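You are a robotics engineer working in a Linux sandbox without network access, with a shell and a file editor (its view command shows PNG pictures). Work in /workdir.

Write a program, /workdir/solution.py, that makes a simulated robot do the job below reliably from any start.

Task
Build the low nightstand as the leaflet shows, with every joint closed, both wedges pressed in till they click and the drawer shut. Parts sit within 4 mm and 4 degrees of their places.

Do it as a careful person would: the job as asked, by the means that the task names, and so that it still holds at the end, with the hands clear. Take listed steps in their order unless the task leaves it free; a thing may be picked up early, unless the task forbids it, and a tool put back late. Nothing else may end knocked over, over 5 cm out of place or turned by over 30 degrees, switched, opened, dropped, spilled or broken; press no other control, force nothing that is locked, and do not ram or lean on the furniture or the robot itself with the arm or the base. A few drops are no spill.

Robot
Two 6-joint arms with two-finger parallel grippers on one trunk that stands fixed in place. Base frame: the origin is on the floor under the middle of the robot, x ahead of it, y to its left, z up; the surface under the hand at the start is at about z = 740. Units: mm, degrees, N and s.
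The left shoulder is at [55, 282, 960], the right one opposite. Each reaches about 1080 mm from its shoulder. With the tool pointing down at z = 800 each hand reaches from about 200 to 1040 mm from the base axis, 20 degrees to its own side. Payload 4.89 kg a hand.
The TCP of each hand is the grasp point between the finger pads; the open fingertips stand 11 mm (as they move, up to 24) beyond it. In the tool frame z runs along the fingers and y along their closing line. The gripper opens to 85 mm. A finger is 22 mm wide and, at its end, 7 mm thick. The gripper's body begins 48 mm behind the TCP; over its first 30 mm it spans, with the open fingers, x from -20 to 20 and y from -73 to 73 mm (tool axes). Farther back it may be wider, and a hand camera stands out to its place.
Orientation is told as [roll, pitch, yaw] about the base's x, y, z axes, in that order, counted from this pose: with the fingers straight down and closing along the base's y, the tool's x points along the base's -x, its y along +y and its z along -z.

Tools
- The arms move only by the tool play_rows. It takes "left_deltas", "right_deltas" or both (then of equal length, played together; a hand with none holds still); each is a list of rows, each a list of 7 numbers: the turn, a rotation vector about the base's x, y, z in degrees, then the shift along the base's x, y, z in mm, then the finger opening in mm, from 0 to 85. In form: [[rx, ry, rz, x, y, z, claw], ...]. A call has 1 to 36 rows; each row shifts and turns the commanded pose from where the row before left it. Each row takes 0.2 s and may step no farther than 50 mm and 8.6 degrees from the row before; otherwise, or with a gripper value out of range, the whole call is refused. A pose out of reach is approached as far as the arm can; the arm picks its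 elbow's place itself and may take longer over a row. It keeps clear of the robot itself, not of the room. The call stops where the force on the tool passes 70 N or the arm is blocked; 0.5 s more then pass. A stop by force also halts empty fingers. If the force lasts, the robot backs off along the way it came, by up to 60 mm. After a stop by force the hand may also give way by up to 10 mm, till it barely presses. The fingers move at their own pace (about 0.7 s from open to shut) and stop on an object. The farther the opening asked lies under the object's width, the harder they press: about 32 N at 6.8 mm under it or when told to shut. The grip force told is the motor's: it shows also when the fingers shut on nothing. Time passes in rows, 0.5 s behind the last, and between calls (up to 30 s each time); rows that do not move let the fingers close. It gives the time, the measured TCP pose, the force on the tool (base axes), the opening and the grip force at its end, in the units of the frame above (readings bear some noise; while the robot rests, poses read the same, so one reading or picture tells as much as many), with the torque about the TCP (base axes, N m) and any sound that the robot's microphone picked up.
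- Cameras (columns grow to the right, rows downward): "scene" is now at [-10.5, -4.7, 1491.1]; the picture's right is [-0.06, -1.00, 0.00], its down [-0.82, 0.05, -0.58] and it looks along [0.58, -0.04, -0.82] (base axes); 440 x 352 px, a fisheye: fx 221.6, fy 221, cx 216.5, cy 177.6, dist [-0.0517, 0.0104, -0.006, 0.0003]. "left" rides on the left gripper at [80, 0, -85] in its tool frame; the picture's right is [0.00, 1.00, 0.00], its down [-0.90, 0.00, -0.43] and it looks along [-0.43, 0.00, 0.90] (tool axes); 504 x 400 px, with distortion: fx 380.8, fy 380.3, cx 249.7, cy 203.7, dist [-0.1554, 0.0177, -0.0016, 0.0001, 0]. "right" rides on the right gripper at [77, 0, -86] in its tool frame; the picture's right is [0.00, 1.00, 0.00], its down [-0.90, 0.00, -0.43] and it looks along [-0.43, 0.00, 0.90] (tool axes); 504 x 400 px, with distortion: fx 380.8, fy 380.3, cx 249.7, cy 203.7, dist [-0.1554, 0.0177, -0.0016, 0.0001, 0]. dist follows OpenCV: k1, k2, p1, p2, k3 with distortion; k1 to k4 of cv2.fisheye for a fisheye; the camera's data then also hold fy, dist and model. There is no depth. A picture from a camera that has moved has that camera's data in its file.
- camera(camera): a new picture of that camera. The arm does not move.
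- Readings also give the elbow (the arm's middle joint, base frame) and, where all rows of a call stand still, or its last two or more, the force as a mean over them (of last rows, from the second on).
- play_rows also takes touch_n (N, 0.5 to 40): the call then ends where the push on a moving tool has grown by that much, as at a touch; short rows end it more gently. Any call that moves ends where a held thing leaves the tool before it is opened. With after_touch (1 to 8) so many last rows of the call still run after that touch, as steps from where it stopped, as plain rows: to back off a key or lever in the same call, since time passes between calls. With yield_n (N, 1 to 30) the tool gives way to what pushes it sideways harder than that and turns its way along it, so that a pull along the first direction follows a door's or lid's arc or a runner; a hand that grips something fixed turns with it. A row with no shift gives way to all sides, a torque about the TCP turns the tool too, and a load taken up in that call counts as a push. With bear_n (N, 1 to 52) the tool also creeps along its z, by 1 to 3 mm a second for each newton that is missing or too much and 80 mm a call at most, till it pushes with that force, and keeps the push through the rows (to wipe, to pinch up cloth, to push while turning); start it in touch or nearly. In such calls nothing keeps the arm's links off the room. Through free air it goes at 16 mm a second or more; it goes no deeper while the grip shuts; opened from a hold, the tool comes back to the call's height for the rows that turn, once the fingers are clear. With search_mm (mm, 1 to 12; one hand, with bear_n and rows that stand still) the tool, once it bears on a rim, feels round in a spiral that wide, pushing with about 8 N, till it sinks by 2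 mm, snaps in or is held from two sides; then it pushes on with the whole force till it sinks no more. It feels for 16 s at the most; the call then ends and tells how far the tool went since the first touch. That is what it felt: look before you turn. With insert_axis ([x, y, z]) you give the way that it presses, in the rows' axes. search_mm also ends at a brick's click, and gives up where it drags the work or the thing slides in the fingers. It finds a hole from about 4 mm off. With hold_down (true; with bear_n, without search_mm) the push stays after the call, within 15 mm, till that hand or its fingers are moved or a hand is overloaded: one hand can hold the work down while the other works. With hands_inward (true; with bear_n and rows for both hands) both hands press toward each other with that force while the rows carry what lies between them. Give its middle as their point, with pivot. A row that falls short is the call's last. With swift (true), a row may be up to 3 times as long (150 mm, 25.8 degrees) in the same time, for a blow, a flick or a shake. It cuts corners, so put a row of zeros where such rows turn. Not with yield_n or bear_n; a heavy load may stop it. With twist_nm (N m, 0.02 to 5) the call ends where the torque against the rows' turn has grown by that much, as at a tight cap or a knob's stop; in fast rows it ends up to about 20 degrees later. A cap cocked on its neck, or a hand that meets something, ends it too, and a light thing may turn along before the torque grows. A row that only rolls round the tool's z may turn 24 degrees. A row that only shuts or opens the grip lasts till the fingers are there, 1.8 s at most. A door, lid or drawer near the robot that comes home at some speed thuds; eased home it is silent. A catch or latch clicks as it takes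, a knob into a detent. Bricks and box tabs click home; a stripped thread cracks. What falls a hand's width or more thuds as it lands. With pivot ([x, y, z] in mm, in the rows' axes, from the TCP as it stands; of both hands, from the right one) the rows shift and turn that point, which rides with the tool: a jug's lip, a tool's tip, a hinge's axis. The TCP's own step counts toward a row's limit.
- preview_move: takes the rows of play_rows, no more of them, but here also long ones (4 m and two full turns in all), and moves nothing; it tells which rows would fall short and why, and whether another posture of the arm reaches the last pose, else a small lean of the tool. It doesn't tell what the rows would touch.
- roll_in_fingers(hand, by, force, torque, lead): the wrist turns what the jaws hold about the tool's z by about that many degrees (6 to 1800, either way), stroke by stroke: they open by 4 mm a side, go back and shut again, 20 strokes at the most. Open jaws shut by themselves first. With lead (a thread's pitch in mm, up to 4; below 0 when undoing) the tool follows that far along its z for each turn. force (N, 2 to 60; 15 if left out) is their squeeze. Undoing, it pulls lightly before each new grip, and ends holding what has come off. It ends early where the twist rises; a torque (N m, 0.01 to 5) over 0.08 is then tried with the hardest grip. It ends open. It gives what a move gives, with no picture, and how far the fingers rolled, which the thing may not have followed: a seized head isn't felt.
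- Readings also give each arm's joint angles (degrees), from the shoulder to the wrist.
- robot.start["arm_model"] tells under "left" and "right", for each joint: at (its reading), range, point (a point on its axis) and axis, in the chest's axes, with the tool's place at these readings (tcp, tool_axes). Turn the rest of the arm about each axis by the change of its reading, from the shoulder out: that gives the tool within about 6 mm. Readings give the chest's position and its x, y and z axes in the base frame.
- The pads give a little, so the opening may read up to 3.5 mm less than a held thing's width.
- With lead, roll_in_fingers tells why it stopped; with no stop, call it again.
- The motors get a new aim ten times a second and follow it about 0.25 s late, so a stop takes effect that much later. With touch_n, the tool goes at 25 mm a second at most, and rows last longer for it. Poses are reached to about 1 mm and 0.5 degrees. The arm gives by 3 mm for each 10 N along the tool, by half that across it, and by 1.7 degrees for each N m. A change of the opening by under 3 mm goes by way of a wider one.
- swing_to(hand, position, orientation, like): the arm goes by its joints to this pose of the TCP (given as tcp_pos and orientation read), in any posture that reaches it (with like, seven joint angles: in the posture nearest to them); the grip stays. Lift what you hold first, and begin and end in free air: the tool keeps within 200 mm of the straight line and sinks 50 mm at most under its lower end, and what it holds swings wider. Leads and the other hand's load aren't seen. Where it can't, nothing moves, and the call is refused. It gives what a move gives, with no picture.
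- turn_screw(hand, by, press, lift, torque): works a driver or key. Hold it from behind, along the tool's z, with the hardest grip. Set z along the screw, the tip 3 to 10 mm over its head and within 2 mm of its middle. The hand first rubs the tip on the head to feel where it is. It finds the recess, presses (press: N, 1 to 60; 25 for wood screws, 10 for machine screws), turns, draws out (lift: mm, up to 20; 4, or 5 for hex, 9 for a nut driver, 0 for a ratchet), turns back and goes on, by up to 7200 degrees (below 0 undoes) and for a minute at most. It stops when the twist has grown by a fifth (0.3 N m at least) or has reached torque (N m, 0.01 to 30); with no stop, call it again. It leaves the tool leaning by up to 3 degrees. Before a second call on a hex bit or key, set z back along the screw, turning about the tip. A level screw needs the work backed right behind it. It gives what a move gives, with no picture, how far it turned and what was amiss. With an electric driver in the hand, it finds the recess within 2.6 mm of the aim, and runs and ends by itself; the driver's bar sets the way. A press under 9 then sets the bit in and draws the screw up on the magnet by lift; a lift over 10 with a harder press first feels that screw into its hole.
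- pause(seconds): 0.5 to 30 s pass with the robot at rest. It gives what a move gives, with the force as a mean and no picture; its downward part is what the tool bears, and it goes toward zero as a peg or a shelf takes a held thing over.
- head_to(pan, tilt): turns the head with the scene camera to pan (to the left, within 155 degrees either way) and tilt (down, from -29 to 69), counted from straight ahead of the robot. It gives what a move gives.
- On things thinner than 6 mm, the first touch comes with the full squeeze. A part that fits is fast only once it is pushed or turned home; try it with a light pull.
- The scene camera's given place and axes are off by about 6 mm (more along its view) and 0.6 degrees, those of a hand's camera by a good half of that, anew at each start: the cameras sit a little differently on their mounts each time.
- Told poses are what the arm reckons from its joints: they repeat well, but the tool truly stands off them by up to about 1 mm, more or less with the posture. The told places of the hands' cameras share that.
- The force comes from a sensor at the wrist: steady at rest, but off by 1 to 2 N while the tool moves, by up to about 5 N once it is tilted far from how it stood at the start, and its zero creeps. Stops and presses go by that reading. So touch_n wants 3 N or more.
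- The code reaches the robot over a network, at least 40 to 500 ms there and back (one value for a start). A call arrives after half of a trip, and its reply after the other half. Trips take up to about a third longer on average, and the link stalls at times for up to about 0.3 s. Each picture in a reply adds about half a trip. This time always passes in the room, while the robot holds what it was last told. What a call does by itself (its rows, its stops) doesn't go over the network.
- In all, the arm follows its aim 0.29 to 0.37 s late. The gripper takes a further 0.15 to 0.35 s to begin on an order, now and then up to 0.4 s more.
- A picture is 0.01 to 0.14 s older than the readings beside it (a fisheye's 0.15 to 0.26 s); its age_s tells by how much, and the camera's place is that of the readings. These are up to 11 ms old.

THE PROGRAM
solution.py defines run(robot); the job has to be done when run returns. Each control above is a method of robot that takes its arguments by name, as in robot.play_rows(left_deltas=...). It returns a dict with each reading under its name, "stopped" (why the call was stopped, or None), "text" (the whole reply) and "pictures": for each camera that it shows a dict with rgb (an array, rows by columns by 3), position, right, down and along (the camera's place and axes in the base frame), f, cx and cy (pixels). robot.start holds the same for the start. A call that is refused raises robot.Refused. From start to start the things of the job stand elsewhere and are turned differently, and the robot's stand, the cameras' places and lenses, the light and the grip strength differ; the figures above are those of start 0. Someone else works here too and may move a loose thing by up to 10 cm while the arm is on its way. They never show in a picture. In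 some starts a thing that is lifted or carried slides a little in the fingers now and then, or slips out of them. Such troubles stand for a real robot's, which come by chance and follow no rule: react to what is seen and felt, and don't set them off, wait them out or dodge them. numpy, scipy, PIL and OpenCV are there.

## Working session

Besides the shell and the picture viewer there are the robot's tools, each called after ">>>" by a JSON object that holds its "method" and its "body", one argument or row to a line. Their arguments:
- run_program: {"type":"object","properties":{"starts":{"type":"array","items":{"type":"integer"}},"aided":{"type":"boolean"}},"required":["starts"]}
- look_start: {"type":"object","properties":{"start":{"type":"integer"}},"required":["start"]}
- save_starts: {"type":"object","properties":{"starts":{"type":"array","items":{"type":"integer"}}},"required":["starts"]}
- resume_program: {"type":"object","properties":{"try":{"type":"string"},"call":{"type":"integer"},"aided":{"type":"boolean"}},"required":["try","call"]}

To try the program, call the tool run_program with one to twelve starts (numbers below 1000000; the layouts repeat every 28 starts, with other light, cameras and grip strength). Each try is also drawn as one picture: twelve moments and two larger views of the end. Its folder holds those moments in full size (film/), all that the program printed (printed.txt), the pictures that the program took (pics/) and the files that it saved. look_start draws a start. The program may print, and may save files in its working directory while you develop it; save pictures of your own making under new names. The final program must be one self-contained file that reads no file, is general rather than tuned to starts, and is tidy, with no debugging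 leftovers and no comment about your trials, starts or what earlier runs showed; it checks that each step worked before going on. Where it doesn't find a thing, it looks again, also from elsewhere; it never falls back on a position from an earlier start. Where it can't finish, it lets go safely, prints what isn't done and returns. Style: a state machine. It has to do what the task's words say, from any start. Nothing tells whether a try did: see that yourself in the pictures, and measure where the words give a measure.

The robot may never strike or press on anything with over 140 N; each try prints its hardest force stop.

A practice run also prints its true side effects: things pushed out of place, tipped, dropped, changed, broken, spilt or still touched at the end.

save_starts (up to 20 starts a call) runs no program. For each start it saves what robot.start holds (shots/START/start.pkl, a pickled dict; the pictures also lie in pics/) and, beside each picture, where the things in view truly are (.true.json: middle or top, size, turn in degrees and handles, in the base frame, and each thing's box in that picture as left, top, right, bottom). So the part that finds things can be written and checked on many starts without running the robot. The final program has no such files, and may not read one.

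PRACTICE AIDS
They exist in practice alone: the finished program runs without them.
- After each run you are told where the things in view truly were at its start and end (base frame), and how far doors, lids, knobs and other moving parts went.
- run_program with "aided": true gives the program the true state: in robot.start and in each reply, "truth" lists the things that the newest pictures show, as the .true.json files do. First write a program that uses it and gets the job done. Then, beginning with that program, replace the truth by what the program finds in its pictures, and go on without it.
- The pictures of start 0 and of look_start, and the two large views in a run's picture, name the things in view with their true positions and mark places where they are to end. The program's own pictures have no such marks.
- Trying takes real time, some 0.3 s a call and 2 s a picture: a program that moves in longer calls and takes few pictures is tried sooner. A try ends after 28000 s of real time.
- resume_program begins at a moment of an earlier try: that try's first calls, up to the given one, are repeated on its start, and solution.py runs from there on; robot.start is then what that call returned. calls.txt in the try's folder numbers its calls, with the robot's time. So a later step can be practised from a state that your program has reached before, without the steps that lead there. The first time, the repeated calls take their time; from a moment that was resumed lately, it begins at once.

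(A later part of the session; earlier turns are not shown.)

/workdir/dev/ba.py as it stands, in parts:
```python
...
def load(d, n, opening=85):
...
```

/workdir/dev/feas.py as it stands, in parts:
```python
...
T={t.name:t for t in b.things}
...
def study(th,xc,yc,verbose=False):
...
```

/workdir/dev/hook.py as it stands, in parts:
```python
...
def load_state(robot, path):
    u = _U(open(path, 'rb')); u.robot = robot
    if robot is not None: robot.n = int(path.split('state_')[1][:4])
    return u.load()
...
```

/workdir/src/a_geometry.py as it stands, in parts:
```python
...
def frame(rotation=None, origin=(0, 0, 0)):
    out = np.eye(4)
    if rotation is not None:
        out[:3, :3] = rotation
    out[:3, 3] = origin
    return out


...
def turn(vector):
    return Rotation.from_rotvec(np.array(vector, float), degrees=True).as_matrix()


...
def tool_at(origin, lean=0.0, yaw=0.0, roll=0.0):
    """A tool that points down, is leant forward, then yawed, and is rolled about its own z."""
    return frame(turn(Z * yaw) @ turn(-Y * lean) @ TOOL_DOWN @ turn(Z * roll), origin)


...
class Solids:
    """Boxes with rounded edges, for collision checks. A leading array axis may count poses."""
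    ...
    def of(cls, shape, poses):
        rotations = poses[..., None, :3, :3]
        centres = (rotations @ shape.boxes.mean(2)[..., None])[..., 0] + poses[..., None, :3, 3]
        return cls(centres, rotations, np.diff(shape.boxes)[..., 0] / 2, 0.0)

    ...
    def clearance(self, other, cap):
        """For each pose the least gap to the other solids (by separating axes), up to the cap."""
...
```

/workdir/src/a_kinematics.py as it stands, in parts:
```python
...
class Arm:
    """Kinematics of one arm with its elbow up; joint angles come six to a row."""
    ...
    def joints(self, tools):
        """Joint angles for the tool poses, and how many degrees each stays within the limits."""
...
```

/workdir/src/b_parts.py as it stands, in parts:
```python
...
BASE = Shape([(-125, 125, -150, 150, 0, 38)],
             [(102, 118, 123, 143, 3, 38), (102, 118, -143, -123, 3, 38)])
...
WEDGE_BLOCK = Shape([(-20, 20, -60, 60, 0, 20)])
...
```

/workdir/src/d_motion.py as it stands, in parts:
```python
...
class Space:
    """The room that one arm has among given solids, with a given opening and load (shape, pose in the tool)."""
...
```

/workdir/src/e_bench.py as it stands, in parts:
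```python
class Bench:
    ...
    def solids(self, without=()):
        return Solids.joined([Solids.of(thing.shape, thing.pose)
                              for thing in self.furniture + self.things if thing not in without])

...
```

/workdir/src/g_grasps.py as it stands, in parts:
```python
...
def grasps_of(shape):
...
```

```bash
cd /workdir; python - <<'E'
import cv2, glob
print(glob.glob('runs/004_start0/pics/*.png')); print(glob.glob('runs/005_start0/pics/*.png')); print(glob.glob('runs/006_start0/pics/*.png'))
E
ls /tmp/*.png | head -50; python -c "
import json
for t in json.load(open('/workdir/shots/0/pics/000_scene.true.json'))['things']: print(t)" | cut -c1-400
```

```text
['runs/004_start0/pics/012_right.png', 'runs/004_start0/pics/032_right.png', 'runs/004_start0/pics/000_scene.png', 'runs/004_start0/pics/003_right.png', 'runs/004_start0/pics/018_right.png', 'runs/004_start0/pics/000_left.png', 'runs/004_start0/pics/038_right.png', 'runs/004_start0/pics/023_right.png', 'runs/004_start0/pics/021_right.png', 'runs/004_start0/pics/016_right.png', 'runs/004_start0/pics/036_right.png', 'runs/004_start0/pics/000_right.png', 'runs/004_start0/pics/046_right.png', 'runs/004_start0/pics/026_right.png', 'runs/004_start0/pics/048_right.png', 'runs/004_start0/pics/043_right.png', 'runs/004_start0/pics/055_right.png', 'runs/004_start0/pics/030_right.png', 'runs/004_start0/pics/051_right.png', 'runs/004_start0/pics/057_right.png', 'runs/004_start0/pics/006_right.png', 'runs/004_start0/pics/041_right.png', 'runs/004_start0/pics/010_right.png', 'runs/004_start0/pics/008_right.png']
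['runs/005_start0/pics/014_left.png', 'runs/005_start0/pics/034_right.png', 'runs/005_start0/pics/032_right.png', 'runs/005_start0/pics/000_scene.png', 'runs/005_start0/pics/028_left.png', 'runs/005_start0/pics/000_left.png', 'runs/005_start0/pics/039_right.png', 'runs/005_start0/pics/047_right.png', 'runs/005_start0/pics/067_left.png', 'runs/005_start0/pics/054_right.png', 'runs/005_start0/pics/012_left.png', 'runs/005_start0/pics/036_right.png', 'runs/005_start0/pics/000_right.png', 'runs/005_start0/pics/023_left.png', 'runs/005_start0/pics/064_left.png', 'runs/005_start0/pics/007_left.png', 'runs/005_start0/pics/043_right.png', 'runs/005_start0/pics/050_right.png', 'runs/005_start0/pics/019_left.png', 'runs/005_start0/pics/009_left.png', 'runs/005_start0/pics/057_right.png', 'runs/005_start0/pics/005_left.png', 'runs/005_start0/pics/016_left.png', 'runs/005_start0/pics/021_left.png', 'runs/005_start0/pics/026_left.png', 'runs/005_start0/pics/061_left.png']
['runs/006_start0/pics/062_right.png', 'runs/006_start0/pics/000_scene.png', 'runs/006_start0/pics/000_left.png', 'runs/006_start0/pics/000_right.png']
/tmp/a.png
/tmp/b.png
/tmp/c.png
/tmp/d.png
{'name': 'nightstand base', 'centre': [954.0, -114.0, 759.0], 'size': [300.0, 250.0, 38.0], 'yaw': -86.0, 'tilt': 0, 'foot_top_z': [740.0, 778.0], 'box': [196, 93, 259, 130]}
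{'name': 'grooved post', 'centre': [923.0, -309.0, 755.0], 'size': [34.0, 30.0, 333.0], 'yaw': -90.0, 'tilt': 90, 'foot_top_z': [740.0, 770.0], 'box': [254, 96, 272, 136]}
{'name': 'left side arm', 'centre': [781.0, -579.0, 765.0], 'size': [50.0, 232.0, 108.0], 'yaw': 148.0, 'tilt': 90, 'foot_top_z': [740.0, 790.0], 'box': [292, 120, 333, 142]}
{'name': 'grooved post', 'centre': [899.0, -381.0, 755.0], 'size': [34.0, 30.0, 333.0], 'yaw': -89.0, 'tilt': 90, 'foot_top_z': [740.0, 770.0], 'box': [266, 98, 286, 139]}
{'name': 'right side arm', 'centre': [951.0, -552.0, 765.0], 'size': [50.0, 232.0, 108.0], 'yaw': 29.0, 'tilt': 90, 'foot_top_z': [740.0, 790.0], 'box': [278, 101, 323, 122]}
{'name': 'back board', 'centre': [900.0, 97.0, 791.0], 'size': [244.0, 8.0, 90.0], 'yaw': 0.0, 'tilt': 0, 'foot_top_z': [746.0, 836.0], 'box': [184, 94, 190, 136]}
{'name': 'back board', 'centre': [900.0, 147.0, 791.0], 'size': [244.0, 8.0, 90.0], 'yaw': 0.0, 'tilt': 0, 'foot_top_z': [746.0, 836.0], 'box': [173, 95, 181, 137]}
{'name': 'back board', 'centre': [900.0, 197.0, 791.0], 'size': [244.0, 8.0, 90.0], 'yaw': 0.0, 'tilt': 0, 'foot_top_z': [746.0, 836.0], 'box': [163, 95, 172, 137]}
{'name': 'lugged top panel', 'centre': [900.0, 247.0, 861.0], 'size': [247.0, 230.0, 14.0], 'yaw': 0.0, 'tilt': 90, 'foot_top_z': [746.0, 976.0], 'box': [144, 75, 166, 138]}
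{'name': 'oak-fronted drawer box', 'centre': [919.0, 404.0, 790.0], 'size': [300.0, 213.0, 100.0], 'yaw': 173.0, 'tilt': 0, 'foot_top_z': [740.0, 839.0], 'box': [102, 98, 154, 144]}
{'name': 'walnut wedge', 'centre': [753.0, -80.0, 765.0], 'size': [19.0, 6.0, 34.0], 'yaw': -90.0, 'tilt': 0, 'foot_top_z': [748.0, 782.0]}
{'name': 'walnut wedge', 'centre': [753.0, -140.0, 765.0], 'size': [19.0, 6.0, 34.0], 'yaw': -90.0, 'tilt': 0, 'foot_top_z': [748.0, 782.0]}
```

```bash
cd /workdir; python - <<'E'
import cv2, glob, numpy as np
def mosaic(ims, n, path):
    ims = list(ims)
    while len(ims) % n: ims.append(np.zeros_like(ims[0]))
    cv2.imwrite(path, np.vstack([np.hstack(ims[i:i+n]) for i in range(0, len(ims), n)]))
fs=sorted(glob.glob('runs/004_start0/pics/0*_right.png'))[1:]
mosaic([cv2.putText(cv2.resize(cv2.imread(f)[::-1,::-1].copy(),None,fx=.55,fy=.55,interpolation=cv2.INTER_AREA),f[-13:-10],(5,20),0,.6,(0,0,255),2) for f in fs],6,'/tmp/a.png')
E
```

```text
(no output)
```

View /tmp/a.png

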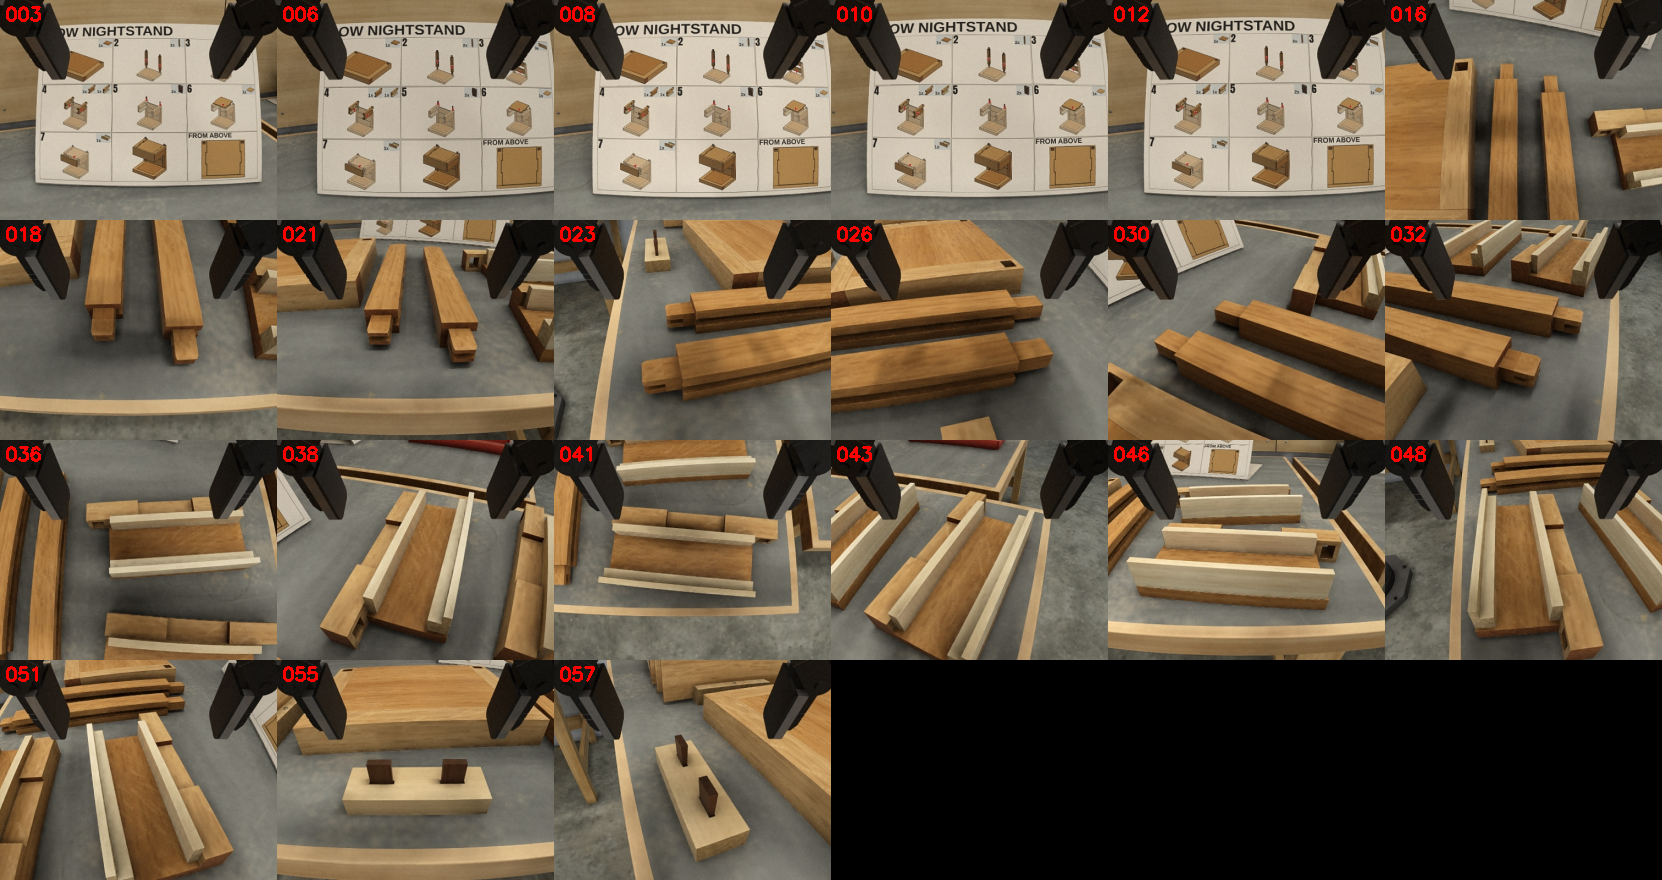

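```bash
cd /workdir; cat > /tmp/f2.py <<'E'
__name__='x'
exec(open('/workdir/dev/feas.py').read())
print(' '*12,'   |    '.join('%6s'%s[0] for s in steps))
def ymax(th,xc):
    blk=Solids.of(WEDGE_BLOCK,T['blk'].pose)
    for yc in range(-200,-450,-2):
        if Solids.of(BASE,frame(turn(Z*th),(xc,yc,740))).clearance(blk,20)[0]>10: return yc
for th in (-50,-60,-70,-80):
    for xc in (770,800,830):
        study(th,xc,ymax(th,xc))
study(-65,790,ymax(-65,790),True)
E
time python /tmp/f2.py
```

```text
              postL   |    board1   |    board2   |    board3   |      armL   |      armR   |        wL   |        wR   |     panel   |    drawer
-50 770 -350   -  /r 0.2 |   -  /r 0.9 |   -  /r 0.0 |   -  /r 0.0 |   -  /r 0.7 |   -  /r 0.7 |   -  /r 1.3 |   -  /r 1.0 | l 0.0/  -   |   -  /  -  
-50 800 -326   -  /r 0.2 |   -  /r 1.3 |   -  /r 0.0 |   -  /r 0.0 |   -  /r 1.1 |   -  /r 0.7 |   -  /r 1.3 |   -  /r 1.0 | l 0.0/  -   |   -  /  -  
-50 830 -300   -  /r 0.2 |   -  /  -   |   -  /r 0.0 |   -  /r 0.0 |   -  /r 1.1 |   -  /r 0.7 |   -  /r 1.3 |   -  /r 1.0 | l 0.0/  -   |   -  /  -  
-60 770 -330   -  /r 0.2 |   -  /r 1.5 |   -  /r 0.0 |   -  /r 0.0 |   -  /r 1.1 | l 1.2/r 0.7 |   -  /r 1.3 |   -  /r 1.0 | l 0.0/  -   | l 0.5/  -  
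-60 800 -312   -  /r 0.2 |   -  /r 2.1 |   -  /r 0.0 |   -  /r 0.0 |   -  /r 1.1 | l 1.3/r 0.7 |   -  /r 1.3 |   -  /r 1.0 | l 0.0/  -   | l 0.6/  -  
-60 830 -296   -  /r 0.2 |   -  /  -   |   -  /r 0.0 |   -  /r 0.0 |   -  /r 1.2 | l 1.9/r 0.7 |   -  /r 1.3 |   -  /r 1.0 | l 0.0/  -   | l 0.6/  -  
-70 770 -316   -  /r 0.2 |   -  /r 0.9 |   -  /r 0.0 |   -  /r 0.0 |   -  /r 1.5 | l 1.1/r 0.7 |   -  /r 1.3 |   -  /r 1.0 | l 0.0/  -   | l 0.1/  -  
-70 800 -306   -  /r 0.2 |   -  /r 1.5 |   -  /r 0.0 |   -  /r 0.0 |   -  /  -   | l 1.1/r 0.7 |   -  /r 1.3 |   -  /r 1.0 | l 0.0/  -   | l 0.1/  -  
-70 830 -294   -  /r 0.6 |   -  /r 2.9 |   -  /r 0.0 |   -  /r 0.0 |   -  /  -   | l 1.1/r 0.7 |   -  /r 1.3 |   -  /r 1.0 | l 0.0/  -   | l 0.1/  -  
-80 770 -310   -  /r 0.2 |   -  /r 0.1 |   -  /r 0.0 |   -  /r 0.0 |   -  /  -   | l 1.1/r 0.7 |   -  /r 1.3 |   -  /r 1.0 | l 0.0/  -   | l 0.1/  -  
-80 800 -304   -  /r 0.2 |   -  /r 1.2 |   -  /r 0.0 |   -  /r 0.0 |   -  /  -   | l 1.1/r 0.7 |   -  /r 1.3 |   -  /r 1.0 | l 0.0/  -   | l 0.1/  -  
-80 830 -300   -  /  -   |   -  /r 1.8 |   -  /r 0.1 |   -  /r 0.0 |   -  /  -   | l 1.1/r 0.7 |   -  /r 1.3 |   -  /r 1.0 | l 0.0/  -   | l 0.1/  -  
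    postL right 0.2 104 w 34.0 cover 0.9 local [ 6.93  0.   69.96] dir [ 0.3  -0.64 -0.71] cam [-0.3   0.64 -0.71] (array([[  6.19,  64.82,  48.06, 130.75, 132.02,  64.28]]), array([31.98]))
    board1 right 1.5 5 w 8.0 cover 0.4 local [  0.   -28.    98.19] dir [-0. -0. -1.] cam [ 0.91  0.42 -0.  ] (array([[-10.7 ,  40.97,  72.26, 113.23,  90.  , 144.3 ]]), array([28.7]))
    board2 right 0.0 62 w 8.0 cover 1.0 local [ 0.    0.   56.19] dir [-0. -0. -1.] cam [ 0.91  0.42 -0.  ] (array([[ -9.47,  42.57,  63.24, 105.8 ,  90.  , 145.53]]), array([27.47]))
    board3 right 0.0 204 w 8.0 cover 1.0 local [ 0.    0.   56.19] dir [-0. -0. -1.] cam [ 0.91  0.42 -0.  ] (array([[ -9.47,  40.1 ,  54.13,  94.23,  90.  , 145.53]]), array([27.47]))
    armL right 1.5 16 w 26.0 cover 0.45 local [-110.94    4.     32.32] dir [ 0.3  -0.64 -0.71] cam [ 0.3  -0.64  0.71] (array([[  13.13,   54.07,   32.73,   98.43,  133.79, -106.56]]), array([18.73]))
    armL right 1.2 16 w 38.0 cover 0.4 local [-166.62  -23.25    9.  ] dir [0.91 0.42 0.  ] cam [-0.42  0.91  0.  ] (array([[ -3.2 ,  47.72,  89.74, 227.45,  61.8 ,  90.  ]]), array([37.55]))
    armR left 1.1 6 w 26.0 cover 0.45 local [-110.94   -4.     32.32] dir [ 0.3  -0.64 -0.71] cam [-0.3   0.64 -0.71] (array([[ 40.73,  56.18,  35.65, 134.18,  73.11, -17.68]]), array([21.65]))
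    armR right 0.7 90 w 26.0 cover 0.63 local [-109.94   -4.     27.99] dir [-0.11  0.23 -0.97] cam [ 0.41 -0.88 -0.26] (array([[ -13.02,   17.68,   78.01,   86.32,   78.24, -128.99]]), array([44.01]))
    armR right 2.1 90 w 34.0 cover 0.57 local [-144.1     0.     26.49] dir [-0.21  0.45 -0.87] cam [ 0.37 -0.78 -0.5 ] (array([[ -14.52,   20.49,   75.3 ,   75.62,   67.31, -133.61]]), array([39.39]))
    wL right 1.3 82 w 6.0 cover 0.37 local [ 0.   -9.72 36.61] dir [ 0.78  0.37 -0.5 ] cam [0.45 0.21 0.87] (array([[-13.53,  38.26,  73.83, 165.67,  57.36, 158.29]]), array([14.71]))
    wL right 2.0 82 w 19.0 cover 0.15 local [-9.38  0.   34.41] dir [ 0.37 -0.78 -0.5 ] cam [ 0.21 -0.45  0.87] (array([[   8.86,   56.18,   36.09,  117.99,  146.29, -120.07]]), array([17.71]))
    wR right 1.0 216 w 6.0 cover 0.5 local [ 0.    0.   40.22] dir [-0. -0. -1.] cam [ 0.91  0.42 -0.  ] (array([[-16.1 ,  20.94,  69.89,  90.83,  90.  , 138.9 ]]), array([34.1]))
    wR right 1.7 216 w 19.0 cover 0.17 local [ 0.    0.   39.83] dir [-0.  0. -1.] cam [ 0.42 -0.91 -0.  ] (array([[ -16.1 ,   20.94,   69.95,   90.89,   90.  , -131.1 ]]), array([41.9]))
    panel left 0.0 35 w 14.0 cover 1.0 local [-100.73   -2.88    7.  ] dir [ 0.64 -0.77  0.  ] cam [-0.77 -0.64  0.  ] (array([[ 30.35,  60.28,  63.09, 213.37,  70.35,  90.  ]]), array([39.72]))
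    drawer left 0.1 16 w 18.0 cover 1.0 local [-9.   -5.45 79.7 ] dir [ 0.45  0.21 -0.87] cam [0.78 0.37 0.5 ] (array([[  39.98,   50.89,   37.29,  101.9 ,  116.94, -118.32]]), array([23.29]))
-65 790 -314   -  /r 0.2 |   -  /r 1.5 |   -  /r 0.0 |   -  /r 0.0 |   -  /r 1.2 | l 1.1/r 0.7 |   -  /r 1.3 |   -  /r 1.0 | l 0.0/  -   | l 0.1/  -  
real	0m18.392s
user	0m16.297s
sys	0m1.405s
```

```bash
cd /workdir; cat > /tmp/f3.py <<'E'
exec(open('/workdir/dev/env.py').read())
s=pickle.load(open('/workdir/shots/0/start.pkl','rb'))
am=s['arm_model']['right']
print(am if not isinstance(am,dict) else {k:(v if k!='joints' else [(j['at'],j['range']) for j in v]) for k,v in am.items()})
for n in ('POST','BOARD','RIGHT_ARM','WEDGE','PANEL','DRAWER'):
    t=time.time(); g=grasps_of(globals()[n]); print(n,len(g.poses),dict(zip(*np.unique(g.widths,return_counts=True))),round(time.time()-t,1),g.shape.centroid,g.weight)
a=Arm('right'); P=np.tile(tool_at((800,-300,900),30),(200000,1,1)); t=time.time(); q,_=a.joints(P); print((time.time()-t)/.2,'us')
b=load_state(None,'/workdir/runs/008_start0/state_0024_surveyed.pkl')
sp=Space(a,b.solids(),40); t=time.time(); sp.clearance(q[:1000],10); print((time.time()-t)*1e3,'us')
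E
python /tmp/f3.py; grep -h -i -o ".\{80\}joint.\{120\}" runs/00[6-9]*/log.txt runs/006*/printed.txt | head
```

```text
{'at': [-3.61, 20.17, 0.0, 85.9, 106.12, 90.03, -3.65], 'range': [[-170.0, 170.0], [-95.0, 112.0], [0.0, 0.0], [2.0, 164.0], [-66.0, 273.0], [-170.0, 170.0], [-175.0, 175.0]], 'point': [[60.0, -420.0, 0.0], [68.7, -282.3, 0.0], [68.7, -282.3, 0.0], [206.7, -422.2, 398.9], [582.6, -445.9, 290.5], [590.6, -319.2, 290.5], [690.5, -325.5, 190.5]], 'axis': [[0.0, 0.0, 1.0], [0.0629, 0.998, 0.0], [0.0, 0.0, 0.0], [0.0629, 0.998, 0.0], [-0.0629, -0.998, 0.0], [-0.998, 0.0629, -0.0008], [0.0008, -0.0007, -1.0]], 'slides': [False, False, False, False, False, False, False], 'tcp': [690.6, -325.6, 48.5], 'tool_axes': [[-1.0, -0.0007, -0.0008], [-0.0007, 1.0, -0.0007], [0.0008, -0.0007, -1.0]]}
POST 3305 {np.float64(30.0): np.int64(1645), np.float64(34.0): np.int64(1660)} 1.3 [ -0.    -0.81 133.03] 2.0230928
BOARD 1024 {np.float64(8.0): np.int64(1024)} 0.4 [ 0.  0. 45.] 1.2772080000000001
RIGHT_ARM 167 {np.float64(26.0): np.int64(102), np.float64(34.0): np.int64(39), np.float64(38.0): np.int64(26)} 1.2 [-112.62   -1.21  -24.35] 4.353311053999999
WEDGE 2304 {np.float64(6.0): np.int64(2008), np.float64(19.0): np.int64(296)} 0.2 [ 0.  0. 17.] 0.028294800000000002
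PANEL 1192 {np.float64(14.0): np.int64(1192)} 1.0 [0. 0. 7.] 5.480475
DRAWER 172 {np.float64(18.0): np.int64(172)} 0.3 [47.02  0.   34.27] 7.212275900000001
0.874781608581543 us
115.49949645996094 us
```

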